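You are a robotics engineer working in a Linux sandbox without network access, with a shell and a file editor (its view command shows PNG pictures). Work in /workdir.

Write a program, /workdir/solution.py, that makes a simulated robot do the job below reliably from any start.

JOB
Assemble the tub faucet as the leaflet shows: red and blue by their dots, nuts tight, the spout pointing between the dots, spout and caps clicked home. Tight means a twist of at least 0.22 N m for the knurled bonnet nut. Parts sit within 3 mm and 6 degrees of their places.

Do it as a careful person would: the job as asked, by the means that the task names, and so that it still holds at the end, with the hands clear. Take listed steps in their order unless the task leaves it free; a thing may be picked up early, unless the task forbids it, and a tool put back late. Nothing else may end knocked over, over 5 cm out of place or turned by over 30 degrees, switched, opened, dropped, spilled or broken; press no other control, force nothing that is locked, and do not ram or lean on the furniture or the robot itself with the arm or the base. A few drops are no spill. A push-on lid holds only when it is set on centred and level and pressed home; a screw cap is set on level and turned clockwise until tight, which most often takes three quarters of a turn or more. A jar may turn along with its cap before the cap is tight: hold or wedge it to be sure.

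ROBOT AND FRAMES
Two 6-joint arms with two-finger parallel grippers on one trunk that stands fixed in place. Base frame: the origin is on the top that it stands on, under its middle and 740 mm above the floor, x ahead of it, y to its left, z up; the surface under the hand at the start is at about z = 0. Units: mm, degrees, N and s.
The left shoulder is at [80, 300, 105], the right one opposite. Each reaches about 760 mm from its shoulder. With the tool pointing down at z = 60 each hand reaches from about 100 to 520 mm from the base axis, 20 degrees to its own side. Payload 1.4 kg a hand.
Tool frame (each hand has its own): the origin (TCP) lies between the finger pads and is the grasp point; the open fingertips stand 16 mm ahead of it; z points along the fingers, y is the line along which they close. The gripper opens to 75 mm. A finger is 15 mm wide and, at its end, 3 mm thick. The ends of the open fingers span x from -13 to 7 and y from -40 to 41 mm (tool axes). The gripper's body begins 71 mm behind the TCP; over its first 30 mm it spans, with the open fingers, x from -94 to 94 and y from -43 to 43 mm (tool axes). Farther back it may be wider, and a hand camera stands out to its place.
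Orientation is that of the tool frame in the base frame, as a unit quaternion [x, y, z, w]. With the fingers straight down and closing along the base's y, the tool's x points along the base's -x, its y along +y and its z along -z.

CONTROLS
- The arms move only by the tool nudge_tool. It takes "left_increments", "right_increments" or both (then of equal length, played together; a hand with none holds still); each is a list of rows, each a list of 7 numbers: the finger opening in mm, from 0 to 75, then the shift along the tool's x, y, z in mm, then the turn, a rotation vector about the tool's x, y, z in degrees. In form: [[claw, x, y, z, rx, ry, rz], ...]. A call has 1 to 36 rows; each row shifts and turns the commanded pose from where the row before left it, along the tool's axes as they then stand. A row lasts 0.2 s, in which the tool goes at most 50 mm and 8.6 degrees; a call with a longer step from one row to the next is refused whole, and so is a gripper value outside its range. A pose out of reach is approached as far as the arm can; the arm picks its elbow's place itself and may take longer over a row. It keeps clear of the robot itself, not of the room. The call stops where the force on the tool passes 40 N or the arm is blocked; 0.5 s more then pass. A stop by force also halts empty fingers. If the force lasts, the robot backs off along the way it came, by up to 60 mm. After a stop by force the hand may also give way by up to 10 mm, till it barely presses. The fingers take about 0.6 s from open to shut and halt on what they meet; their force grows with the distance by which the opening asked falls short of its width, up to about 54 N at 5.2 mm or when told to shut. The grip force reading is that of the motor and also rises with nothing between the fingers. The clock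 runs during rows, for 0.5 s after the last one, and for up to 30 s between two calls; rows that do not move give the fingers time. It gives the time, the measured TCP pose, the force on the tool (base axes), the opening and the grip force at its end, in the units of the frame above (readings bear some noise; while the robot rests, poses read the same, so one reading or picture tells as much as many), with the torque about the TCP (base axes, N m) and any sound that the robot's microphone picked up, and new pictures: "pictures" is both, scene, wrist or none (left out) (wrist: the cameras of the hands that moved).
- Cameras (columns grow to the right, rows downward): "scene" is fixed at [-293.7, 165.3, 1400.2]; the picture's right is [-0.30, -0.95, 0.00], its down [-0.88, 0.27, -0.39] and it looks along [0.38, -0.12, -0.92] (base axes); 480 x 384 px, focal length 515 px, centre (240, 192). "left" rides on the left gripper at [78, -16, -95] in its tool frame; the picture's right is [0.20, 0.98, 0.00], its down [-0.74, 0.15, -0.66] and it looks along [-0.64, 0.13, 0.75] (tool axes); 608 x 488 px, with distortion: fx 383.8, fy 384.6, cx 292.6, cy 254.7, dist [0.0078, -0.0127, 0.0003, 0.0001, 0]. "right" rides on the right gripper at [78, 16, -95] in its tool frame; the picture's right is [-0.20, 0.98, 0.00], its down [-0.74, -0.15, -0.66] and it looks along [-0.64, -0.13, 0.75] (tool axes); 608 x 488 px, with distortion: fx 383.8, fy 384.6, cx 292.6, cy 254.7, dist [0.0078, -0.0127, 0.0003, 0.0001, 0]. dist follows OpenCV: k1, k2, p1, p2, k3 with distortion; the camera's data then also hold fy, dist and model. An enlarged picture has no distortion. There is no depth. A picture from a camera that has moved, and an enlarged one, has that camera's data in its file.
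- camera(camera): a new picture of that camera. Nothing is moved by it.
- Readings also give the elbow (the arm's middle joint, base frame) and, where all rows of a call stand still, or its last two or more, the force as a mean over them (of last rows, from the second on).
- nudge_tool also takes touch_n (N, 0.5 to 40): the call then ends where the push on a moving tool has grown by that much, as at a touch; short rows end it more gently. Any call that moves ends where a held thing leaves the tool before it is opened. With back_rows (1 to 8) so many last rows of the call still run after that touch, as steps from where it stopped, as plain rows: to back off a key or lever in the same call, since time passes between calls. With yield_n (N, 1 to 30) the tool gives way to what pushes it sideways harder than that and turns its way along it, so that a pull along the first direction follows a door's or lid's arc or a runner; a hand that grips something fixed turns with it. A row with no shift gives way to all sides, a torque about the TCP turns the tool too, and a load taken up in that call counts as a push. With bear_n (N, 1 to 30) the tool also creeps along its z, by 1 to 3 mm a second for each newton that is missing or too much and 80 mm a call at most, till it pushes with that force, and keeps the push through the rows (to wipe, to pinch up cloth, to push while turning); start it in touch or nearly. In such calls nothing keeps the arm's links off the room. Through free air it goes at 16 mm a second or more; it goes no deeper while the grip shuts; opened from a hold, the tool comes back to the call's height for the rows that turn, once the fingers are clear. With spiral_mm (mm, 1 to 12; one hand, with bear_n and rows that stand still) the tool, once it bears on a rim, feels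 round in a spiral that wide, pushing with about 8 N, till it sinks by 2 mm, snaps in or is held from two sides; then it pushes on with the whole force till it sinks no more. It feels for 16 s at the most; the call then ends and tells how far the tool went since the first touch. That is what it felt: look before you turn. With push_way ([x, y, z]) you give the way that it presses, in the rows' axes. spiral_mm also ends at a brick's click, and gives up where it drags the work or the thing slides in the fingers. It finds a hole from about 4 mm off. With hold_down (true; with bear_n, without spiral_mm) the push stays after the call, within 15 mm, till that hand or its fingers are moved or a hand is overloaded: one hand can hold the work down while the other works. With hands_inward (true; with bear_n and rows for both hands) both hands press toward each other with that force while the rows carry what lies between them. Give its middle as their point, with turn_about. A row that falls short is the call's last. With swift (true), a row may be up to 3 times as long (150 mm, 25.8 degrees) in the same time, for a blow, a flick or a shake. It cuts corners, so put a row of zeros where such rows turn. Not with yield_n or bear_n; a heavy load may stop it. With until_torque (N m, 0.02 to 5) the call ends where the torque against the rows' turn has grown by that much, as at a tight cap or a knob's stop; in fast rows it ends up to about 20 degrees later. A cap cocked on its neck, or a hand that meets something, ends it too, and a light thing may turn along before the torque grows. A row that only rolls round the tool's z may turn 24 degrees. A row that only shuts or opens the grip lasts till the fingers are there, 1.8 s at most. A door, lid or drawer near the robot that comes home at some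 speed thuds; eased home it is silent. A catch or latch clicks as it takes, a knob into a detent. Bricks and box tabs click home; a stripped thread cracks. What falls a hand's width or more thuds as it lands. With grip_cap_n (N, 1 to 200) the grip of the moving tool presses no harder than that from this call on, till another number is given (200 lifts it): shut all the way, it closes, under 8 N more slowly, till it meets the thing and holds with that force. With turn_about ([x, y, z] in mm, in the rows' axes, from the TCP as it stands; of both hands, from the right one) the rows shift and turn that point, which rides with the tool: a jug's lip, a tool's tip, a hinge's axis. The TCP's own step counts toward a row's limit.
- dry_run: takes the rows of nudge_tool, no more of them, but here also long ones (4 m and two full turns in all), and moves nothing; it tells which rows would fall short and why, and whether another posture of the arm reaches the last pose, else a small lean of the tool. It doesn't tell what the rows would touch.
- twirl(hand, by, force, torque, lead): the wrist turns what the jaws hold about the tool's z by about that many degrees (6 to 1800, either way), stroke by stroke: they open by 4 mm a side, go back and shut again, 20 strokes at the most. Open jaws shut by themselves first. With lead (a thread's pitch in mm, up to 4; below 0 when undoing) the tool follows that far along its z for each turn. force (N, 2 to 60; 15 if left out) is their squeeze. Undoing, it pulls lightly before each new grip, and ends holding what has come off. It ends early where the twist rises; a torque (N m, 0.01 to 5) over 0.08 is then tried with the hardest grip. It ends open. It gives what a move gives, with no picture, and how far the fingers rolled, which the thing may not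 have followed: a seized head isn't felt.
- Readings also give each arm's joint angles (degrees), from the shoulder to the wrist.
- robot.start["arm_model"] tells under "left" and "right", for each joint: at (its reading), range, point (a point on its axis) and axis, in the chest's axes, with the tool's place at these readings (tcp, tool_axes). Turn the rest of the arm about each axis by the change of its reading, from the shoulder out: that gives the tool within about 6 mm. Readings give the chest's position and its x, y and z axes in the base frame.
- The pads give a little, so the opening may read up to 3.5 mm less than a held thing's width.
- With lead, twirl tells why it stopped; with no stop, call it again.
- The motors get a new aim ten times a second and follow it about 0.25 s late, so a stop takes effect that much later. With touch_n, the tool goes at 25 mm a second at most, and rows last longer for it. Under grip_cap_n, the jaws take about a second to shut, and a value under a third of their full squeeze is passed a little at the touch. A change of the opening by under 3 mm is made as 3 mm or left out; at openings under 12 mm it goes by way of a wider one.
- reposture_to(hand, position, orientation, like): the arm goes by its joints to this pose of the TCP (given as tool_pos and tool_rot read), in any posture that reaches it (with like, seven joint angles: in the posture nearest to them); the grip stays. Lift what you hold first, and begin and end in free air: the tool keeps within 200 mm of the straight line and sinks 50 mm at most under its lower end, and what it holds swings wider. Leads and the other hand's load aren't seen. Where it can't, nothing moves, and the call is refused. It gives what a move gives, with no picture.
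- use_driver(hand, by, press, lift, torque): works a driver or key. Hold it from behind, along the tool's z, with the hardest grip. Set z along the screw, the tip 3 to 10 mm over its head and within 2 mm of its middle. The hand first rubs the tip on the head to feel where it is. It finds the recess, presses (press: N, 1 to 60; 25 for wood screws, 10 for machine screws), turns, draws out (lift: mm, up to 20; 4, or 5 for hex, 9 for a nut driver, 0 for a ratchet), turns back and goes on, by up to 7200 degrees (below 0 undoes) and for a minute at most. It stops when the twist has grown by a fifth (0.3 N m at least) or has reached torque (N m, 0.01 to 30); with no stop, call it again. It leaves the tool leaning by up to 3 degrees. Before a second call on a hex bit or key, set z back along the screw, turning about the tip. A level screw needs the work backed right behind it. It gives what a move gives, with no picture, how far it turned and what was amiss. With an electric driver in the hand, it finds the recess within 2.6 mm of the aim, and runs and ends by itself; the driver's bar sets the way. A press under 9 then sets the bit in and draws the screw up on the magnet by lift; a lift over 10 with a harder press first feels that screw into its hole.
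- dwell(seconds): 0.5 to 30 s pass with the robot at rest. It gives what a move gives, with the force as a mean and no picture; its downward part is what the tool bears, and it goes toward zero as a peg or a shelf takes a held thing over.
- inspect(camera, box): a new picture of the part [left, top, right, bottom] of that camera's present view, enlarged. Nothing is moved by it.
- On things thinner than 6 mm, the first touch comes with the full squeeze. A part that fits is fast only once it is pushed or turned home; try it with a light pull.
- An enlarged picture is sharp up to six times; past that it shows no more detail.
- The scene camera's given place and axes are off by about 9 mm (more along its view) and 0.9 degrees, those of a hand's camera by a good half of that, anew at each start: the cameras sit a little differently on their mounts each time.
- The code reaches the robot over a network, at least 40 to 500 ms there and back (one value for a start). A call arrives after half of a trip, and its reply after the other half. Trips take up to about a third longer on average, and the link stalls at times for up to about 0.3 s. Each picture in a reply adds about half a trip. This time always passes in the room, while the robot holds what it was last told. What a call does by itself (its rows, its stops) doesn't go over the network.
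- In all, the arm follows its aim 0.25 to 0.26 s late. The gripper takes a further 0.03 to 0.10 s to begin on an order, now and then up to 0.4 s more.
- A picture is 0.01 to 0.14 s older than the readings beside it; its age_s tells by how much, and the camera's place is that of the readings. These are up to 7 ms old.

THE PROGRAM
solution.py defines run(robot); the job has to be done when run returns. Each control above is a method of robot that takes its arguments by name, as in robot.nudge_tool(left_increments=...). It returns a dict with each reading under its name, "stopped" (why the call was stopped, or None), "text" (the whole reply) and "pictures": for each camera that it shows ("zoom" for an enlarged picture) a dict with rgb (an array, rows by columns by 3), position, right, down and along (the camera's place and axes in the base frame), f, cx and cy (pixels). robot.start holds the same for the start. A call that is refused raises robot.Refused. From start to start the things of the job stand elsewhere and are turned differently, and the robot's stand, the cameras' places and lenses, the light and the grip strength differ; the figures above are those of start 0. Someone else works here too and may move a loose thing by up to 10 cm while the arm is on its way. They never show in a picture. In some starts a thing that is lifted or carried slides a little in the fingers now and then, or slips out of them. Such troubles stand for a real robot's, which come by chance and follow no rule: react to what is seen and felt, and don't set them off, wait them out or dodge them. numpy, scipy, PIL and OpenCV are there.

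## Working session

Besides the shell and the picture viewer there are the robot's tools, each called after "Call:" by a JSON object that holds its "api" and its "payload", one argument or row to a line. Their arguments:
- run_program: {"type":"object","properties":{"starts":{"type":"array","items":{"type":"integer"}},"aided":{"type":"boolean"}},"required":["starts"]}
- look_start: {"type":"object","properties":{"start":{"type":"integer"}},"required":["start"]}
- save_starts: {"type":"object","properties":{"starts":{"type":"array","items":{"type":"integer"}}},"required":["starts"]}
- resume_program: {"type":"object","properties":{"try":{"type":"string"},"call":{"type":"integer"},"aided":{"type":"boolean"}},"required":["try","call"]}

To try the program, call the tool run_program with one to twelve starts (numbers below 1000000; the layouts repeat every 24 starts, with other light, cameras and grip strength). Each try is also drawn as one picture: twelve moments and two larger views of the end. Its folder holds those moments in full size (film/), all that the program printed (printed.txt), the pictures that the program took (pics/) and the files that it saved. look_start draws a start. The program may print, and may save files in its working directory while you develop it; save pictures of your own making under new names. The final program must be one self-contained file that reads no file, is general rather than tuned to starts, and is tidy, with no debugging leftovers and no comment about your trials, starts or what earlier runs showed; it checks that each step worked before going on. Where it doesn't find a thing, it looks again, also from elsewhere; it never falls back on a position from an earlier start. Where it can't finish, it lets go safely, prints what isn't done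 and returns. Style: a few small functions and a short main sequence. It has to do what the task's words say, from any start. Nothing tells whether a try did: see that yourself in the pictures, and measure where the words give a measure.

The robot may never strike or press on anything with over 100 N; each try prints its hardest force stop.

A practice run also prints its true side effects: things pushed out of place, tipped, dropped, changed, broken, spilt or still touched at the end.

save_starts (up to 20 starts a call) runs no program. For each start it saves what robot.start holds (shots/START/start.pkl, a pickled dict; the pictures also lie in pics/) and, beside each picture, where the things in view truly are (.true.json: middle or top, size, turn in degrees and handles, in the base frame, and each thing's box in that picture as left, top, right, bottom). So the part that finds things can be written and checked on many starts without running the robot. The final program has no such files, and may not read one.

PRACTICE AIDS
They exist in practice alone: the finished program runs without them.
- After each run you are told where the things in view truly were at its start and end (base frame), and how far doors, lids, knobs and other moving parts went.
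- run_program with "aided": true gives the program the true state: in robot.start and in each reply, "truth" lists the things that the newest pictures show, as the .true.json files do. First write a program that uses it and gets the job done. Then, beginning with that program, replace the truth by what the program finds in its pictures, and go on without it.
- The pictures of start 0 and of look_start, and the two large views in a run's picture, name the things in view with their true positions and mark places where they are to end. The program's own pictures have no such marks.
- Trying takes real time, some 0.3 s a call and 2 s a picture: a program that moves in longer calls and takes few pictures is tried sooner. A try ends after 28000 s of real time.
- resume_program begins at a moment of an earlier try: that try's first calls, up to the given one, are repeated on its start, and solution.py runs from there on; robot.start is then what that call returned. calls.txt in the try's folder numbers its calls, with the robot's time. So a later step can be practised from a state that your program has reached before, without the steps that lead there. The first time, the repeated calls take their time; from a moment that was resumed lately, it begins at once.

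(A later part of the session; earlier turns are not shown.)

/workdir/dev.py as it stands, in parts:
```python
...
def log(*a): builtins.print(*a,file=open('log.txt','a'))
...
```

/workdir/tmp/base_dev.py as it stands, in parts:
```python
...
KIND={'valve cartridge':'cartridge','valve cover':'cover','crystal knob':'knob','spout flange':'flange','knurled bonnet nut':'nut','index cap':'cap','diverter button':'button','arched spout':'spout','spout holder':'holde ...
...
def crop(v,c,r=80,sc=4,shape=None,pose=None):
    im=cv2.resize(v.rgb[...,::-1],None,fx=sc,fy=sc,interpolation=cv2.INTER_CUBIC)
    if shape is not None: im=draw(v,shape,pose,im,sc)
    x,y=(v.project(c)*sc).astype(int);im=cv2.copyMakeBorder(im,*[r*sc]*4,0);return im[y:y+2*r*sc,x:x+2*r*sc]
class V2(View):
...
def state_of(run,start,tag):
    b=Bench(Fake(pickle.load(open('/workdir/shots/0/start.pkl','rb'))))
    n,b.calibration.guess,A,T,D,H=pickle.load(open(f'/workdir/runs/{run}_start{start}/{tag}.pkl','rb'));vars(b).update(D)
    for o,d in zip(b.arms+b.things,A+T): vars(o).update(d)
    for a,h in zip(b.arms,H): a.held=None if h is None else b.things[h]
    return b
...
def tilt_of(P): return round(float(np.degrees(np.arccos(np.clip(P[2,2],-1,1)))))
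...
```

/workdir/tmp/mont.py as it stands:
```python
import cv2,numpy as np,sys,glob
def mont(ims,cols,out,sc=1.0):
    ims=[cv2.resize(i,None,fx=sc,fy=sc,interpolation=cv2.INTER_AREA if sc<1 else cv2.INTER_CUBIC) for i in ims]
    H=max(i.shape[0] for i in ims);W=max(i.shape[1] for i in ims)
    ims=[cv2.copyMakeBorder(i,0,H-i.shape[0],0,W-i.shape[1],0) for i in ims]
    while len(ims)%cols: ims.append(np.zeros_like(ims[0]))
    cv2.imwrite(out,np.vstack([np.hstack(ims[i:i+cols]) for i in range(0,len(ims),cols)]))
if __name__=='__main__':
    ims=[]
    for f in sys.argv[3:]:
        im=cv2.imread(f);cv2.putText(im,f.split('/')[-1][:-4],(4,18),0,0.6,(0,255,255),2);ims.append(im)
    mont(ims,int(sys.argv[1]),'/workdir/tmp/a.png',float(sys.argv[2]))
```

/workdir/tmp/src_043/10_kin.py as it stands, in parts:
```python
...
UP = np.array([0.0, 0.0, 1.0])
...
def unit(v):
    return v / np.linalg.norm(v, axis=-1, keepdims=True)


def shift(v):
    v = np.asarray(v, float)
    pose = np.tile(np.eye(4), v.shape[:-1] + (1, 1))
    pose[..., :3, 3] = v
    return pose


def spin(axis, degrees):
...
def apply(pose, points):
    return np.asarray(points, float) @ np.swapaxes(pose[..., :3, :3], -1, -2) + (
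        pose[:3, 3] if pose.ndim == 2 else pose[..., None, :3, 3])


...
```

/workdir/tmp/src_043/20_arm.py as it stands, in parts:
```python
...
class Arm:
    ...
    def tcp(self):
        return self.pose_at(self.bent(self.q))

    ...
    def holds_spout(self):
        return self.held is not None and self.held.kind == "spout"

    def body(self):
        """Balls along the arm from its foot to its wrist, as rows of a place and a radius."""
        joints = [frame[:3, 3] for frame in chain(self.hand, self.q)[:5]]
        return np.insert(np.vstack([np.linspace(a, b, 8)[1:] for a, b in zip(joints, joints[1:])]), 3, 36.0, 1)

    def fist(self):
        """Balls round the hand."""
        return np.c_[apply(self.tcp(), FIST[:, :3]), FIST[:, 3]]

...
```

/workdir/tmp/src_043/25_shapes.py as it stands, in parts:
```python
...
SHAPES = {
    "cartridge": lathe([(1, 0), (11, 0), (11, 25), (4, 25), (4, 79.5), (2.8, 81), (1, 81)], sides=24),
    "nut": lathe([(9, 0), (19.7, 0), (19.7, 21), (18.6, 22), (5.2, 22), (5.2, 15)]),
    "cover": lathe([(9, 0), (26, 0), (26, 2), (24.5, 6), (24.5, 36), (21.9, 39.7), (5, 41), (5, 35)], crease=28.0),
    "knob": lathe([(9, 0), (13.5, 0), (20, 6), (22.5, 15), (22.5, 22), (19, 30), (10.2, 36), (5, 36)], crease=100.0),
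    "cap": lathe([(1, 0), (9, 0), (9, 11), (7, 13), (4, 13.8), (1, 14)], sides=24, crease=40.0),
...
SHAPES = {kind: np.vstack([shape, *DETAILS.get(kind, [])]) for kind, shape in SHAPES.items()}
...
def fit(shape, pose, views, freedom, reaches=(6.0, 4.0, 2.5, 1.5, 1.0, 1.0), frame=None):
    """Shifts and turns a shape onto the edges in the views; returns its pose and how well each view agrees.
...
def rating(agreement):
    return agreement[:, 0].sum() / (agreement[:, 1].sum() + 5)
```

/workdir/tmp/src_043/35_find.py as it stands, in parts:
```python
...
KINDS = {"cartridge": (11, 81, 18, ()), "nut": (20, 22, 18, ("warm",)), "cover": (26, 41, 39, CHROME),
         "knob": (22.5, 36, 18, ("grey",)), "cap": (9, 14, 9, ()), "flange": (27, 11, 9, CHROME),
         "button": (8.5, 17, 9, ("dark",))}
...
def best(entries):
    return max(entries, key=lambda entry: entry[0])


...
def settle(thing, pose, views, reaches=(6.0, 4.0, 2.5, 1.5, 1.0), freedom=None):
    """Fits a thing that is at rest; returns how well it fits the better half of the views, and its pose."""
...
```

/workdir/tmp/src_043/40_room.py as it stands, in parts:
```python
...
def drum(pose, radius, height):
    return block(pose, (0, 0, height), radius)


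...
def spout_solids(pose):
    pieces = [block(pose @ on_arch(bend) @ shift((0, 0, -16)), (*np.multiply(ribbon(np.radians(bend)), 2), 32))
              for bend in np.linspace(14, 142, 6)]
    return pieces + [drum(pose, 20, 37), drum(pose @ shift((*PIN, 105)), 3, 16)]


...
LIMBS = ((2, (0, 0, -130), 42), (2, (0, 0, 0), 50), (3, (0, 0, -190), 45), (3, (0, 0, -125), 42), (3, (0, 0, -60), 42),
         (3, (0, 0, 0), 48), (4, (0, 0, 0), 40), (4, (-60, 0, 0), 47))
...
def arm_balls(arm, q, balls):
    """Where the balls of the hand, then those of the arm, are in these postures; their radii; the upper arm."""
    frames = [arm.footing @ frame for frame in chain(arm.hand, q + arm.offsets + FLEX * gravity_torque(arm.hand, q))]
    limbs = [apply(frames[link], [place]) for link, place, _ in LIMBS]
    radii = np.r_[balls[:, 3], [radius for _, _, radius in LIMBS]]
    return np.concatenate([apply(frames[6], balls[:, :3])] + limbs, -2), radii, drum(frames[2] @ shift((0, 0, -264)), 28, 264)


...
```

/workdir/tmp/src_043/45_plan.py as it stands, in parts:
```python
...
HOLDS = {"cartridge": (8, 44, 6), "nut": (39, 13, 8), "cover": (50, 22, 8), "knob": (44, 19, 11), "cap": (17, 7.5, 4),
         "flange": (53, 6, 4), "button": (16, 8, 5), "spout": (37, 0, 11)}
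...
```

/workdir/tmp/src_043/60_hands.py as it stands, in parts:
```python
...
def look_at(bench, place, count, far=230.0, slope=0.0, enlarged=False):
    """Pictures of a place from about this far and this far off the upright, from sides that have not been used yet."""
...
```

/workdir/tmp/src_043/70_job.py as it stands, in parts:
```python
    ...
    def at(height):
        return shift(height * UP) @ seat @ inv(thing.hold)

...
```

```bash
cd /workdir && cat > tmp/m22.py <<'EOF'
exec(open('/workdir/tmp/base_dev.py').read())
from scipy.optimize import least_squares
import builtins
PAD=np.zeros(8)
def arm_blocks(arm, q):
    points, radii, upper_arm = arm_balls(arm, q, np.array([(-35, 0, -30, 55), (-44, 0, -85, 70), (70, 0, -108, 45)], float))
    load = spout_solids(arm.tcp() @ arm.held.hold) if arm.holds_spout() else []
    radii[-len(LIMBS):] += PAD * arm.holds_spout()
    return load + [(*upper_arm[:2], 45)] + [drum(shift(point - r * UP), r + 10, 2 * r) for point, r in zip(points, radii)]
def follow(arm,path,**k): arm.q=arm.aim=path[-1]
def look(arm,focus=None): return (arm.tcp()@arm.mount)[:3,3]
def print(*a,**k): builtins.print('X',end=' ')
for run,s in [x.split('_') for x in sys.argv[1:]]:
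    b=state_of(run,s,'put_on_flange');f=sorted(glob.glob(f'/workdir/runs/{run}_start{s}/views/*hold_spout.pkl'))[1];v=V2(f)
    lk=b.arms[int(v.body[1,1]<0)];h=lk.other;B=v.body[29:]
    def fn(q):
        h.q=h.aim=q;return (np.vstack([h.body(),h.fist()])-B)[:,:3].ravel()
    fn(min((least_squares(fn,np.array([0,20,80,60,0,j])) for j in(-90,0,90)),key=lambda r:r.cost).x)
    h.held=b.spout;b.spout.pose=None;b.spout.hold=inv(h.tcp())@v.part;builtins.print(s,h.hand,h.q.round())
    for PAD in (np.zeros(8),np.array([0,25,25,15,0,0,0,0]),np.full(8,30)):
        lk.q=lk.aim=lk.parked;lk.barred=[];del b.eyes[1:];t=time.time()
        for p,n,far,sl in(((0,-30,30),4,260,58),((0,-115,85),3,230,0)):
            P=apply(v.part,p);E=look_at(b,P,n,far,sl);builtins.print([(round(norm(e-P)),round(np.degrees(np.arccos(unit(e-P)[2])))) for e in E],end=' ')
        builtins.print(round(time.time()-t))
EOF
python3 tmp/m22.py 043_90 043_118 041_128 043_92 043_83
```

```text
90 left [-63.  33.  59.  66. -31. -57.]
[(290, 52), (370, 52), (370, 64), (290, 52)] [(290, 52), (290, 52), (290, 52)] 14
[(290, 52), (370, 52), (370, 64), (290, 52)] [(290, 52), (290, 52), (290, 52)] 14
X [(290, 52), (290, 52), (290, 52)] X X X [] 48
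118 left [-50.  16.  84.  78.   2.  45.]
[(290, 64), (370, 52), (370, 64), (290, 64)] [(370, 64), (290, 64), (470, 52)] 6
[(290, 64), (370, 52), (370, 64), (290, 64)] [(370, 64), (470, 52), (370, 64)] 4
[(370, 64), (290, 64), (470, 64), (370, 52)] [(370, 64), (470, 52), (470, 64)] 2
128 left [ 47. -43. 123.  79.  35.  56.]
[(290, 64), (290, 52), (290, 52), (230, 52)] [(370, 52), (290, 52), (290, 64)] 1
[(290, 64), (290, 52), (230, 52), (230, 64)] [(370, 52), (370, 64), (370, 64)] 1
[(290, 64), (290, 52), (230, 52), (230, 64)] [(370, 52), (370, 64), (370, 64)] 1
92 right [ 39. -23. 125.  41.  28.  32.]
[(290, 52), (290, 52), (290, 64), (290, 64)] [(290, 38), (370, 38), (290, 52)] 2
[(290, 52), (290, 52), (290, 64), (290, 64)] [(290, 38), (370, 38), (290, 52)] 2
[(290, 52), (290, 64), (370, 52), (370, 64)] [(370, 38), (290, 52), (290, 52)] 1
83 left [-48.  18.  82.  79.  19.  76.]
[(370, 64), (370, 64), (370, 52), (370, 64)] [(370, 64), (470, 52), (370, 64)] 2
[(370, 64), (370, 64), (370, 52), (370, 64)] [(370, 64), (470, 52), (370, 64)] 2
[(370, 64), (370, 64), (370, 52), (370, 64)] [(370, 64), (470, 52), (470, 64)] 3
```

```bash
cd /workdir && cat > tmp/m23.py <<'EOF'
import re,glob,numpy as np
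for kind in('cartridge','flange','nut','cover','knob','cap','button'):
    out=[]
    for f in sorted(glob.glob('runs/0[34]*_start*/log.txt')):
        t=open(f).read()
        for m in re.finditer(r' plan (?:red |blue )?'+kind+r' \w+ lean (\S+) at.*\n.*settle.* err \[(.*?)\].*\n.*inhand.* tilt (\S+) tcp.*err \[(.*?)\] true tilt (\S+)',t):
            if float(m.group(5))>45: continue
            e=np.array(m.group(4).split(),float)
            out.append((float(m.group(1)),float(m.group(3)),float(m.group(5)),np.hypot(*e[:2]),abs(e[2])))
    o=np.array(out)
    for lo,hi in((-90,-1),(0,17),(18,33),(34,55),(56,90)):
        k=o[(o[:,0]>=lo)&(o[:,0]<=hi)]
        if len(k): print(kind,lo,hi,len(k),'tilt>4 seen',(k[:,1]>4).sum(),'true',(k[:,2]>4).sum(),'max true',k[:,2].max(),'xy',np.percentile(k[:,3],[50,90,100]).round(1),'z',np.percentile(k[:,4],[50,90,100]).round(1))
EOF
python3 tmp/m23.py
```

```text
cartridge -90 -1 12 tilt>4 seen 0 true 0 max true 2.0 xy [0.8 1.9 2. ] z [1.1 1.6 1.6]
cartridge 0 17 73 tilt>4 seen 0 true 0 max true 1.0 xy [1.6 2.6 3.2] z [0.8 1.4 1.9]
cartridge 18 33 21 tilt>4 seen 0 true 0 max true 1.0 xy [1.8 3.4 3.6] z [0.8 1.8 3.8]
cartridge 34 55 3 tilt>4 seen 0 true 0 max true 1.0 xy [2.4 3.4 3.6] z [0.5 0.9 1. ]
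cartridge 56 90 4 tilt>4 seen 1 true 0 max true 2.0 xy [3.  3.9 3.9] z [0.6 1.9 2.4]
flange -90 -1 3 tilt>4 seen 0 true 0 max true 1.0 xy [1.3 2.1 2.3] z [1.  1.8 2. ]
flange 0 17 75 tilt>4 seen 0 true 0 max true 1.0 xy [1.7 2.9 4.2] z [0.8 2.1 2.7]
flange 18 33 10 tilt>4 seen 0 true 0 max true 2.0 xy [2.7 4.2 4.9] z [0.8 1.7 2.2]
flange 34 55 1 tilt>4 seen 0 true 0 max true 1.0 xy [0.7 0.7 0.7] z [0.5 0.5 0.5]
nut -90 -1 15 tilt>4 seen 0 true 0 max true 1.0 xy [1.  2.2 2.8] z [1.1 1.8 2. ]
nut 0 17 71 tilt>4 seen 0 true 0 max true 1.0 xy [1.8 2.7 4.7] z [0.6 1.9 3.6]
nut 18 33 25 tilt>4 seen 0 true 0 max true 2.0 xy [1.7 3.8 4.3] z [0.8 2.1 4.5]
nut 34 55 7 tilt>4 seen 1 true 0 max true 2.0 xy [1.9 4.  4.9] z [1.3 2.8 4.4]
cover -90 -1 14 tilt>4 seen 0 true 0 max true 1.0 xy [1.4 2.5 3.4] z [0.8 2.2 2.6]
cover 0 17 68 tilt>4 seen 0 true 0 max true 1.0 xy [1.6 3.7 7.7] z [0.8 1.9 3.4]
cover 18 33 36 tilt>4 seen 0 true 0 max true 3.0 xy [2.1 3.2 3.9] z [1.  2.1 2.5]
cover 34 55 9 tilt>4 seen 3 true 0 max true 2.0 xy [3.  7.2 7.2] z [1.6 3.8 7.5]
knob -90 -1 27 tilt>4 seen 1 true 0 max true 1.0 xy [1.3 2.7 4.4] z [1.2 3.6 4.7]
knob 0 17 74 tilt>4 seen 0 true 0 max true 1.0 xy [1.4 2.4 4.2] z [1.2 2.7 3.5]
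knob 18 33 23 tilt>4 seen 0 true 0 max true 1.0 xy [1.4 3.  4. ] z [1.6 2.8 3.4]
knob 34 55 4 tilt>4 seen 0 true 0 max true 1.0 xy [2.5 3.8 3.8] z [1.4 2.3 2.6]
cap -90 -1 10 tilt>4 seen 0 true 0 max true 1.0 xy [1.7 2.2 2.3] z [0.8 1.9 2.3]
cap 0 17 75 tilt>4 seen 0 true 0 max true 1.0 xy [1.9 3.4 4.9] z [1.  2.4 3.6]
cap 18 33 35 tilt>4 seen 0 true 0 max true 1.0 xy [2.6 4.3 4.6] z [1.2 2.7 6.1]
button -90 -1 24 tilt>4 seen 0 true 0 max true 1.0 xy [1.2 2.2 2.5] z [0.5 1.4 2.2]
button 0 17 34 tilt>4 seen 0 true 0 max true 1.0 xy [1.9 4.  4.5] z [0.8 1.4 1.6]
button 18 33 21 tilt>4 seen 0 true 0 max true 1.0 xy [2.9 4.1 4.8] z [1.2 1.9 3.6]
button 34 55 4 tilt>4 seen 0 true 0 max true 1.0 xy [1.3 2.8 3.4] z [0.4 1.2 1.5]
```

```bash
cd /workdir && cat > tmp/m24.py <<'EOF'
exec(open('/workdir/tmp/base_dev.py').read())
ims=[]
for f in ('043_start84/views/0451_hold_cover.pkl','043_start88/views/0461_hold_cover.pkl','043_start88/views/0465_hold_cover.pkl'):
    v=V2('/workdir/runs/'+f);S=SHAPES['cover'];c=apply(v.part,(0,0,20.5))
    t=min([t for t in v.truth if t['name']=='valve cover'],key=lambda t:norm(np.array(t['centre'])-c));T=shift(np.array(t['centre'])-[0,0,20.5])
    pads=v.tcp@shift((2,0,6))
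    for fr in((2.5,1.5,2.5,1,3,1),(2.5,1.5,2.5,1,1,1)):
        p,a=fit(S,T,[v],fr,(4,2.5,1.5,1,.7),pads);print(f,round(rating(a),2),tilt_of(p),(p-T)[:3,3])
    p2,a=fit(S,v.part,[v],(2.5,1.5,2.5,1,3,1),(1,.7),pads);print('   chosen',round(rating(a),2),tilt_of(p2),(p2-T)[:3,3])
    ims.append(np.vstack([crop(v,c,100,2,S,v.part),crop(v,c,100,2,S,p)]))
cv2.imwrite('/workdir/tmp/a.png',np.hstack(ims))
EOF
python3 tmp/m24.py; grep -n "def outline" -A75 src/25_shapes.py; grep -n '"cover"' src/25_shapes.py
```

```text
043_start84/views/0451_hold_cover.pkl 0.26 0 [ 0.69 -0.59  0.46]
043_start84/views/0451_hold_cover.pkl 0.26 0 [ 0.69 -0.57  0.43]
   chosen 0.42 8 [ 0.51 -0.27  0.7 ]
043_start88/views/0461_hold_cover.pkl 0.26 8 [-1.62  1.55 -2.41]
043_start88/views/0461_hold_cover.pkl 0.1 0 [ 0.    0.24 -0.42]
   chosen 0.39 10 [ 3.81 -0.82 -7.26]
043_start88/views/0465_hold_cover.pkl 0.36 0 [ 1.48 -1.83  0.22]
043_start88/views/0465_hold_cover.pkl 0.37 0 [ 1.46 -1.86  0.2 ]
   chosen 0.37 1 [ 4.73  6.66 -3.2 ]
102:def outline(shape, pose, view):
103-    """The edges that a view shows of a shape: their middles, their pixels, normals there, and weights."""
104-    toward = apply(inv(pose), view.eye) - shape[:, :3]
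105-    first, second = (toward * shape[:, 6:9]).sum(1) > 0, (toward * shape[:, 9:12]).sum(1) > 0
106-    shown = shape[((first != second) & (shape[:, 12] > 0)) | (first & second & (shape[:, 13] > 0))]
107-    if shape is SHAPES["spout"]:
108-        shown = shown[~behind_arch(shown[:, :3], apply(inv(pose), view.eye))]
109-    pixels, ends = [view.project(apply(pose, shown[:, :3] + k * shown[:, 3:6])) for k in (0, 0.1)]
110-    keep = view.shows(pixels) & (norm(ends - pixels, axis=1) > 0.03)
111-    along = (ends - pixels)[keep]
112-    return shown[keep, :3], pixels[keep], unit(along[:, ::-1] * [1, -1]), np.minimum(norm(along, axis=1) * 2.5, 1.0)
113-
114-
115-def in_sight(shape, pose, views):
116-    """How much of a shape's outline the views show."""
117-    return sum(outline(shape, pose, view)[3].sum() for view in views)
118-
119-
120-def edges_near(view, pixels, normals, reach):
121-    """How far along each normal the likeliest edge lies (pixels), and how clear it is (0 to 1)."""
122-    steps = np.arange(-int(reach) - 3, int(reach) + 4)
123-    line = pixels[:, None] + normals[:, None] * steps[:, None]
124-    sideways = (normals[:, ::-1] * [1, -1])[:, None]
125-    colours = sum(view.sample(line + side * sideways) for side in (-1, 0, 1)) / 3
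126-    tones = np.sqrt(colours + 10) @ TONES.T
127-    slope = norm(tones[:, 2:] - tones[:, :-2], axis=2)
128-    before, here, after = slope[:, :-2], slope[:, 1:-1], slope[:, 2:]
129-    clear = (here >= before) * (here > after) * here ** 2 / (here ** 2 + 0.15 ** 2)
130-    peak = np.arange(len(pixels)), (clear * here ** 0.25 * np.exp(-(steps[2:-2] / reach) ** 2)).argmax(1)
131-    between = (after - before)[peak] / np.maximum(2 * (2 * here - before - after)[peak], 1e-4)
132-    return steps[2:-2][peak[1]] + np.clip(between, -0.5, 0.5), clear[peak]
133-
134-
135-def fit(shape, pose, views, freedom, reaches=(6.0, 4.0, 2.5, 1.5, 1.0, 1.0), frame=None):
136-    """Shifts and turns a shape onto the edges in the views; returns its pose and how well each view agrees.
137-
138-    freedom tells by how much (mm, degrees) it may be off along and about the axes of frame; reaches are in mm."""
139-    frame = pose if frame is None else frame
140-    tie, free = inv(frame) @ pose, np.flatnonzero(freedom)
141-    stiff = np.diag(np.array(freedom, float)[free] ** -2.0)
142-    step, agreement = np.zeros(6), np.zeros((len(views), 2))
143-    for reach in reaches:
144-        pose = frame @ twist(step) @ tie
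145-        nudged = np.array([frame @ twist(step + 0.1 * np.eye(6)[k]) @ tie for k in free])
146-        normal, pull = stiff.copy(), -stiff @ step[free]
147-        for k, view in enumerate(views):
148-            points, pixels, normals, weights = outline(shape, pose, view)
149-            if len(points) < 6:
150-                agreement[k] = 0
151-                continue
152-            span = max(1.5, reach * view.lens[0, 0] / norm(apply(pose, points.mean(0)) - view.eye))
153-            offsets, clear = edges_near(view, pixels, normals, span)
154-            slopes = ((view.project(apply(nudged, points)) - pixels) * normals).sum(-1) / 0.1
155-            agreeing = weights * clear / (1 + (1.5 * offsets / span) ** 2) ** 2
156-            agreement[k] = agreeing.sum(), weights.sum()
157-            trust = agreeing * min(1.0, 60 / weights.sum()) / (0.5 * span) ** 2
158-            normal += slopes * trust @ slopes.T
159-            pull += slopes * trust @ offsets
160-        step[free] += np.linalg.solve(normal, pull)
161-    return frame @ twist(step) @ tie, agreement
162-
163-
164-def rating(agreement):
165-    return agreement[:, 0].sum() / (agreement[:, 1].sum() + 5)
84:    "cover": lathe([(9, 0), (26, 0), (26, 2), (24.5, 6), (24.5, 36), (21.9, 39.7), (5, 41), (5, 35)], crease=28.0),
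95:DETAILS = {"nut": [rim(16.5, 0)], "cover": [rim(22, 0)], "cap": [rim(4.3, 0.8), rim(5.2, 0)], "button": [rim(3.3, 0.8)],
```

View /workdir/tmp/a.png

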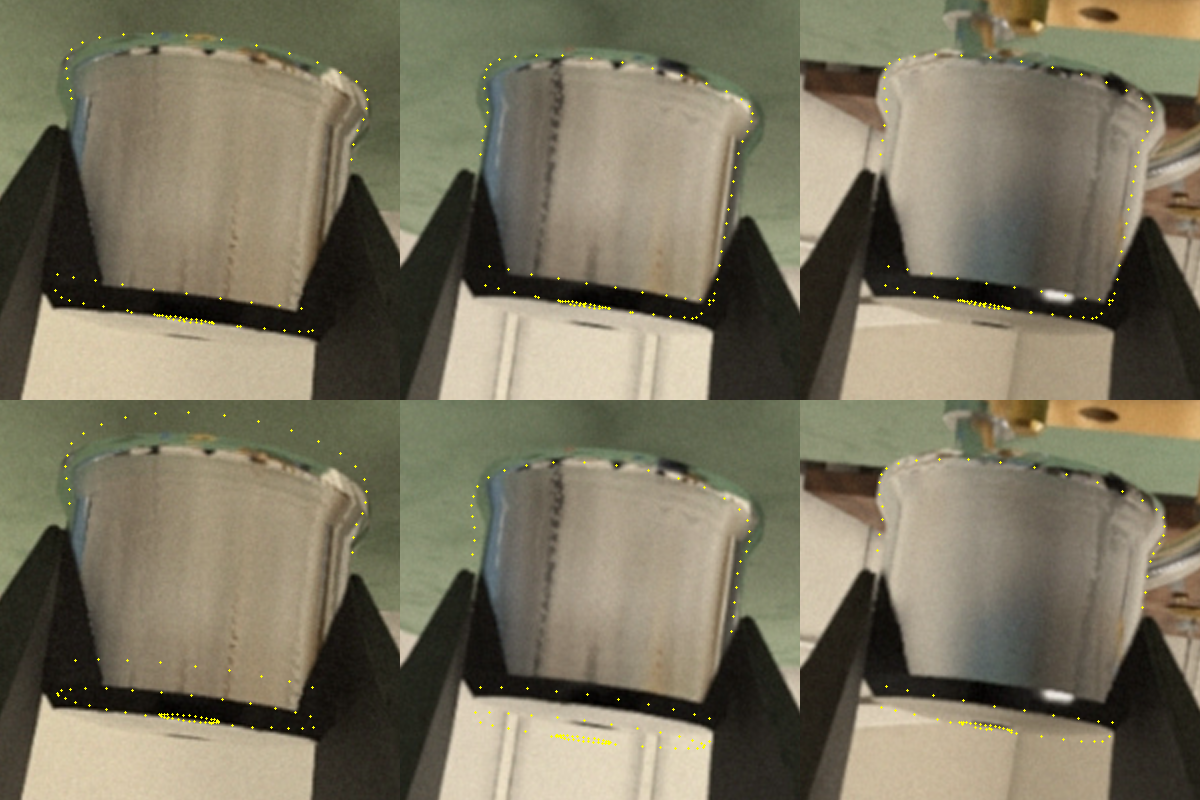

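```bash
cd /workdir && cat > tmp/m25.py <<'EOF'
exec(open('/workdir/tmp/base_dev.py').read())
NAME={v:k for k,v in KIND.items()}
def est(v,S,prior,drops,tilts,asides,tf):
    pads=v.tcp@shift((2,0,6));found=[]
    for drop,tilt,aside in itertools.product(drops,tilts,asides):
        g=shift(-drop*UP)@pads@shift((aside,0,0))@spin(1,tilt)@inv(pads)@prior
        p,a=fit(S,g,[v],(2.5,1.5,2.5,1,tf,1),(4,2.5,1.5,1,.7),pads);found.append((rating(a)+.07*(drop==tilt==aside==0)-.03*bool(aside),p))
    return best(found)
A=(0,-6,6,-12,12)
VAR=[((0,5,10,15),(0,-10,10),A,3),((0,5,10,15),(0,),A,1),((0,-4,5,10,15),(0,),A,1),((0,-4,5,10,15),(0,),A,.5)]
for kind in sys.argv[1:]:
    R=[]
    for f in sorted(glob.glob('/workdir/runs/0[34]*_start*/log.txt')):
        t=open(f).read()
        for m in re.finditer(r' plan (?:red |blue )?'+kind+r' \w+ lean (\S+) at.*\n.*settle.* err \[(.*?)\].*\n *\[(\d+)\] inhand.* true tilt (\S+)',t):
            if float(m.group(4))>45 or float(m.group(1))<24: continue
            g=glob.glob(f[:-7]+f'views/{int(m.group(3)):04d}_hold_{kind}.pkl')
            if not g: continue
            v=V2(g[0]);h=KINDS[kind][1]/2;c=apply(v.part,(0,0,h));T=[t for t in v.truth if t['name']==NAME[kind]]
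            if not T: continue
            tc=min([np.array(x['centre']) for x in T],key=lambda x:norm(x-c));e0=np.array(m.group(2).split(),float);prior=shift(tc+e0-h*UP)
            row=[]
            for var in VAR:
                r,p=est(v,SHAPES[kind],prior,*var);e=apply(p,(0,0,h))-tc;row.append((r,np.degrees(np.arccos(min(p[2,2],1))),norm(e[:2]),abs(e[2])))
            R.append(row)
            if np.array(row)[:,1].max()>4 or np.array(row)[:,2].max()>5: print(f[14:-8],m.group(1),np.array(row).round(1).tolist(),flush=True)
    print(kind,len(R));print(np.mean(R,0).round(2));print(np.max(R,0).round(2))
EOF
(python3 tmp/m25.py cover > tmp/o1.txt &  python3 tmp/m25.py knob nut > tmp/o2.txt; wait); cat tmp/o1.txt tmp/o2.txt
```

```text
030_start40 42.0 [[0.4, 0.7, 10.1, 0.9], [0.4, 0.5, 10.1, 0.9], [0.4, 0.5, 6.4, 1.5], [0.4, 0.4, 10.1, 0.9]]
030_start44 42.0 [[0.4, 6.9, 1.5, 3.1], [0.3, 0.7, 8.0, 1.2], [0.3, 0.7, 8.0, 1.2], [0.3, 0.6, 8.0, 1.1]]
036_start61 32.0 [[0.4, 3.2, 3.9, 0.3], [0.3, 1.0, 6.0, 1.0], [0.4, 0.9, 3.7, 1.5], [0.4, 0.8, 3.8, 1.5]]
043_start84 42.0 [[0.4, 8.2, 2.5, 0.6], [0.3, 0.2, 5.7, 3.3], [0.3, 0.2, 5.7, 3.3], [0.3, 0.1, 8.7, 3.0]]
043_start92 42.0 [[0.4, 8.2, 7.3, 4.7], [0.4, 0.6, 7.6, 1.8], [0.4, 0.6, 7.6, 1.8], [0.4, 0.6, 3.2, 1.3]]
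cover 45
[[0.5  1.47 2.26 1.29]
 [0.49 0.67 2.56 1.21]
 [0.5  0.69 2.29 1.32]
 [0.49 0.53 2.39 1.28]]
[[ 0.65  8.16 10.05  4.65]
 [ 0.65  1.31 10.13  3.27]
 [ 0.65  1.31  8.02  3.27]
 [ 0.62  1.38 10.12  3.11]]
036_start62 32.0 [[0.3, 9.3, 3.4, 0.7], [0.3, 0.2, 3.7, 0.1], [0.3, 0.2, 3.7, 0.1], [0.3, 0.1, 3.7, 0.2]]
knob 27
[[0.38 1.44 1.71 1.44]
 [0.37 0.26 1.71 1.41]
 [0.37 0.26 1.71 1.41]
 [0.37 0.13 1.72 1.41]]
[[0.51 9.27 3.76 3.21]
 [0.51 0.68 3.78 3.1 ]
 [0.51 0.68 3.78 3.1 ]
 [0.53 0.32 3.84 3.07]]
033_start58 42.0 [[0.6, 4.3, 2.7, 1.9], [0.5, 1.6, 2.2, 1.0], [0.8, 1.7, 2.0, 0.9], [0.6, 1.1, 2.0, 0.8]]
037_start69 42.0 [[0.5, 9.0, 7.1, 4.9], [0.4, 1.1, 5.9, 3.1], [0.7, 1.3, 3.3, 1.6], [0.7, 1.1, 3.4, 1.6]]
nut 32
[[0.75 1.46 2.26 1.26]
 [0.73 0.83 2.28 1.17]
 [0.76 0.88 2.14 1.09]
 [0.72 0.65 2.18 1.08]]
[[0.85 9.03 7.06 5.  ]
 [0.85 1.63 5.89 4.99]
 [0.85 1.73 4.04 4.99]
 [0.85 1.09 4.32 4.99]]
```

```bash
cd /workdir && sed -i 's/^VAR=.*/VAR=[((0,-4,5,10,15),(0,),(0,),1),((0,-4,5,10,15),(0,),(0,-4,4),1),((0,-4,5,10,15),(0,),A,1)]/; s/ or float(m.group(1))<24//' tmp/m25.py && (python3 tmp/m25.py cover cap button > tmp/o1.txt &  python3 tmp/m25.py knob nut flange > tmp/o2.txt; wait); cat tmp/o1.txt tmp/o2.txt
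```

```text
030_start40 42.0 [[0.4, 0.5, 6.4, 1.5], [0.4, 0.7, 6.7, 1.3], [0.4, 0.5, 6.4, 1.5]]
030_start44 42.0 [[0.3, 0.9, 4.0, 0.8], [0.3, 0.9, 4.0, 0.8], [0.3, 0.7, 8.0, 1.2]]
030_start45 16.0 [[0.4, 0.7, 6.5, 2.5], [0.4, 0.7, 6.5, 2.5], [0.4, 0.7, 6.5, 2.5]]
037_start69 16.0 [[0.5, 0.8, 7.2, 1.2], [0.5, 0.8, 7.2, 1.2], [0.5, 0.8, 7.2, 1.2]]
037_start69 16.0 [[0.4, 1.8, 8.5, 0.1], [0.4, 1.8, 8.5, 0.1], [0.4, 1.8, 8.5, 0.1]]
043_start84 42.0 [[0.3, 0.3, 0.9, 0.5], [0.4, 1.2, 5.4, 2.9], [0.3, 0.2, 5.7, 3.3]]
043_start92 42.0 [[0.4, 0.9, 3.2, 1.4], [0.4, 0.9, 4.3, 1.5], [0.4, 0.6, 7.6, 1.8]]
cover 127
[[0.51 0.57 1.89 1.05]
 [0.51 0.58 1.93 1.07]
 [0.51 0.56 2.   1.07]]
[[0.65 1.77 8.46 3.12]
 [0.65 1.77 8.46 3.12]
 [0.65 1.77 8.46 3.27]]
037_start75 32.0 [[0.7, 0.3, 5.1, 1.2], [0.7, 0.3, 5.1, 1.2], [0.7, 0.3, 5.1, 1.2]]
cap 120
[[0.73 0.22 2.16 1.22]
 [0.73 0.22 2.18 1.23]
 [0.73 0.22 2.18 1.23]]
[[0.84 0.63 5.1  4.63]
 [0.84 0.63 5.1  5.5 ]
 [0.84 0.63 5.1  5.63]]
button 83
[[0.69 0.22 2.17 0.83]
 [0.69 0.22 2.17 0.84]
 [0.69 0.22 2.17 0.83]]
[[0.81 0.79 4.8  2.34]
 [0.81 0.76 4.8  2.34]
 [0.81 0.79 4.8  2.34]]
knob 128
[[0.39 0.23 1.55 1.4 ]
 [0.39 0.23 1.56 1.43]
 [0.39 0.23 1.57 1.41]]
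[[0.61 0.68 4.36 3.95]
 [0.61 0.68 4.36 3.95]
 [0.61 0.68 4.36 3.95]]
nut 118
[[0.68 0.52 1.81 0.98]
 [0.68 0.53 1.81 0.97]
 [0.68 0.52 1.81 0.98]]
[[0.85 1.73 4.35 4.99]
 [0.85 1.71 4.35 4.99]
 [0.85 1.73 4.35 4.99]]
flange 89
[[0.63 0.49 1.81 0.85]
 [0.63 0.49 1.81 0.85]
 [0.63 0.49 1.81 0.85]]
[[0.73 1.81 4.32 2.8 ]
 [0.73 1.81 4.32 2.8 ]
 [0.73 1.81 4.32 2.8 ]]
```

```bash
cd /workdir && cat > tmp/m26.py <<'EOF'
exec(open('/workdir/tmp/base_dev.py').read())
n=0
for f in sorted(glob.glob('/workdir/runs/0[34]*_start*/log.txt')):
    t=open(f).read()
    for m in re.finditer(r' plan (?:red |blue )?(\w+) \w+ lean (\S+) at.*\n.*settle.*\n *\[(\d+)\] inhand (\S+).* err \[(.*?)\] true tilt (\S+)\n(?:  rest.*\n)? *\[(\d+)\] inhand (\S+).* err \[(.*?)\] true tilt (\S+)',t):
        kind=m.group(1)
        try: a,b=[pickle.load(open(f[:-7]+f'views/{int(m.group(k)):04d}_hold_{kind}.pkl','rb')) for k in(3,7)]
        except Exception: continue
        n+=1;Ha,Hb=[inv(x['tcp'])@x['part']@shift(HOLDS[kind][1]*UP) for x in(a,b)];d=(Hb-Ha)[:3,3];r=np.degrees(np.arccos(min(1,Ha[:3,2]@Hb[:3,2])))
        if norm(d)>2.5 or r>3: print(f[14:-8],kind,m.group(2),m.group(4),m.group(8),'d',d.round(1),'rot',round(r,1),'true tilts',m.group(6),m.group(10),'errs',np.array(m.group(5).split(),float),np.array(m.group(9).split(),float))
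print(n)
EOF
python3 tmp/m26.py | sed 's/  */ /g; s/\[ /[/g; s/ \]/]/g'
```

```text
030_start39 knob 24.0 0.44 0.52 d [0.4 -0.1 0.1] rot 11.3 true tilts 0 3 errs [1.6 0.5 1.3] [1.8 1. 0.8]
030_start41 nut 8.0 0.55 0.47 d [1.3 -0.4 3.4] rot 0.5 true tilts 0 0 errs [0.2 0.6 -0.8] [1.3 0.5 -2.6]
030_start42 knob 8.0 0.35 0.44 d [1.4 0.5 -1.8] rot 3.8 true tilts 114 116 errs [2.3 0.4 -0.3] [0.5 0.2 -0.4]
030_start44 cover 42.0 0.52 0.56 d [-2.2 -0.1 2.6] rot 0.9 true tilts 2 3 errs [3.1 2.2 -2.9] [3.2 2.6 -0.8]
030_start44 knob 16.0 0.18 0.46 d [-0.3 3.1 1.5] rot 3.6 true tilts 0 2 errs [2. -0.8 -0.3] [-0.2 0.4 1.6]
030_start44 button -32.0 0.69 0.62 d [0.2 0.2 0.] rot 3.1 true tilts 0 4 errs [1.1 -0.4 0.4] [0.7 -0.3 0.6]
032_start11 cap -131.0 0.67 0.64 d [1.4 0.5 -2.2] rot 1.4 true tilts 179 97 errs [0.3 -0.3 2.9] [0.4 0.6 3.6]
032_start12 nut -50.0 0.38 0.44 d [0.6 0.4 0.9] rot 9.3 true tilts 90 166 errs [10.1 -2.7 0.7] [2.1 1.4 -9.8]
032_start20 cap -132.0 0.59 0.63 d [1.5 -0.4 -3.] rot 1.8 true tilts 179 97 errs [2.9 -1.1 -0.1] [-1.6 1.6 -0.2]
033_start49 knob -10.0 0.31 0.40 d [-0.1 -0.5 -0.3] rot 9.0 true tilts 1 1 errs [-0.9 0.7 1.1] [-0.4 -0.2 1.1]
033_start51 cover 16.0 0.54 0.60 d [0.5 0.2 -0.1] rot 3.1 true tilts 0 3 errs [1.6 0.5 -0.1] [-0.9 -0.4 -0.3]
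033_start54 knob 42.0 0.44 0.53 d [4. -1.1 0.4] rot 0.7 true tilts 1 1 errs [0.4 -0.8 -0.6] [1. -0.9 0.6]
033_start54 flange 24.0 0.68 0.62 d [-0.8 0.1 1.3] rot 6.2 true tilts 1 7 errs [2. -0.8 0.9] [1.5 -0.4 -0.6]
033_start55 flange -32.0 0.59 0.53 d [-0.4 -0.1 0.9] rot 3.6 true tilts 0 0 errs [0.8 1. 0.8] [-2.7 -1.2 0.9]
033_start57 cap 16.0 0.78 0.67 d [-1.2 0.8 2.1] rot 0.8 true tilts 0 0 errs [-0.5 -0.9 2.2] [1. -1.8 -0.8]
036_start59 knob -20.0 0.23 0.33 d [2.1 -1.9 -2.] rot 0.0 true tilts 0 1 errs [0.5 2.4 2.3] [-0.4 0.6 -0.]
036_start63 nut 32.0 0.81 0.70 d [1.8 0.4 2.2] rot 1.8 true tilts 1 1 errs [0.9 -0.4 1.1] [1.4 -0. -0.3]
036_start63 cover 24.0 0.59 0.56 d [0.4 -0.2 0.] rot 4.4 true tilts 0 5 errs [2.2 -1.5 1.7] [2.9 -0.5 1.6]
036_start67 cover 8.0 0.48 0.47 d [1.2 -0.1 3.1] rot 3.1 true tilts 0 3 errs [0.9 0.5 -0.9] [-1.2 1.1 1.6]
037_start104 cover 24.0 0.48 0.54 d [2.1 0.3 -2.] rot 0.9 true tilts 1 1 errs [2.8 0.6 -0.5] [-0.5 0.5 0.1]
037_start73 knob -32.0 0.28 0.39 d [1. 0.7 -2.2] rot 0.4 true tilts 1 11 errs [-1.8 -2. -4.7] [1.7 -1. -2.5]
037_start76 flange 16.0 0.59 0.62 d [2.6 -0.2 -0.5] rot 3.0 true tilts 0 4 errs [2.6 0.1 0.4] [2.8 1.2 -0.2]
037_start77 button -32.0 0.66 0.71 d [-0.2 -0.2 0.2] rot 3.6 true tilts 0 4 errs [-1.2 -1.4 -0.3] [-0.8 -1.3 2.6]
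039_start1 flange 0.0 0.23 0.75 d [1.4 -3.4 0.3] rot 0.4 true tilts 0 0 errs [2.2 -1.9 0.4] [0.2 -1.1 0.4]
039_start76 flange 16.0 0.59 0.67 d [-0. -0.2 -0.3] rot 3.0 true tilts 0 4 errs [2.9 -0.2 -0.2] [2.2 0.7 0.1]
041_start101 cartridge 60.0 0.69 0.73 d [-1.2 -1. 4.7] rot 5.9 true tilts 1 4 errs [0.1 -1.2 -2.4] [2.5 5.1 1.5]
041_start101 cover 16.0 0.52 0.52 d [1.8 -0.6 -2.3] rot 1.4 true tilts 0 2 errs [1.5 1.7 1.1] [-4. 0.2 5.]
041_start128 cover 24.0 0.54 0.63 d [2. -0.3 -1.9] rot 1.3 true tilts 0 2 errs [2.7 -1.6 -0.9] [0.2 -1.4 1.1]
041_start128 knob -10.0 0.40 0.51 d [-0.5 0.2 -0.1] rot 9.1 true tilts 0 0 errs [-0.1 0.2 1.7] [1.1 1.3 -0.2]
041_start81 cap 24.0 0.71 0.74 d [-2.1 -0.2 -2.7] rot 0.3 true tilts 0 1 errs [1.2 -2.1 -3.3] [1.8 -2.6 -0.8]
041_start85 nut 8.0 0.68 0.64 d [-0.2 0.6 0.9] rot 6.1 true tilts 0 6 errs [3. 0.5 -0.2] [2.8 2.5 -2.]
041_start86 knob 32.0 0.33 0.50 d [-0.7 -0.8 0.7] rot 3.2 true tilts 1 1 errs [0.2 2.2 -0.6] [0.8 1.8 0.6]
041_start94 cover 24.0 0.37 0.56 d [1.4 -0.6 -2.] rot 0.6 true tilts 1 1 errs [-1. -2.3 1.8] [-2.1 -0.4 0.4]
041_start94 knob 32.0 0.36 0.43 d [2.4 -0.6 2.6] rot 1.2 true tilts 1 1 errs [-2.1 -2.9 1.8] [1.5 -2.1 0.8]
043_start87 knob -60.0 0.26 0.48 d [-1.3 -0.1 2.7] rot 0.7 true tilts 89 25 errs [0.5 -2.1 1.5] [2.6 -0.9 0.3]
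043_start88 cover 16.0 0.59 0.57 d [1.9 -0.7 -2.] rot 1.1 true tilts 0 1 errs [1.6 -0.9 -3.4] [-2.1 -0.9 -1.1]
043_start90 cover 24.0 0.56 0.56 d [-2.1 0.1 1.7] rot 1.0 true tilts 0 1 errs [-1.3 0.6 1.5] [1. -0.5 0.7]
043_start92 cover 42.0 0.45 0.55 d [-2.4 -0.3 2.8] rot 1.1 true tilts 2 3 errs [1.1 1.7 -1.4] [2. 2.3 0.8]
790
```

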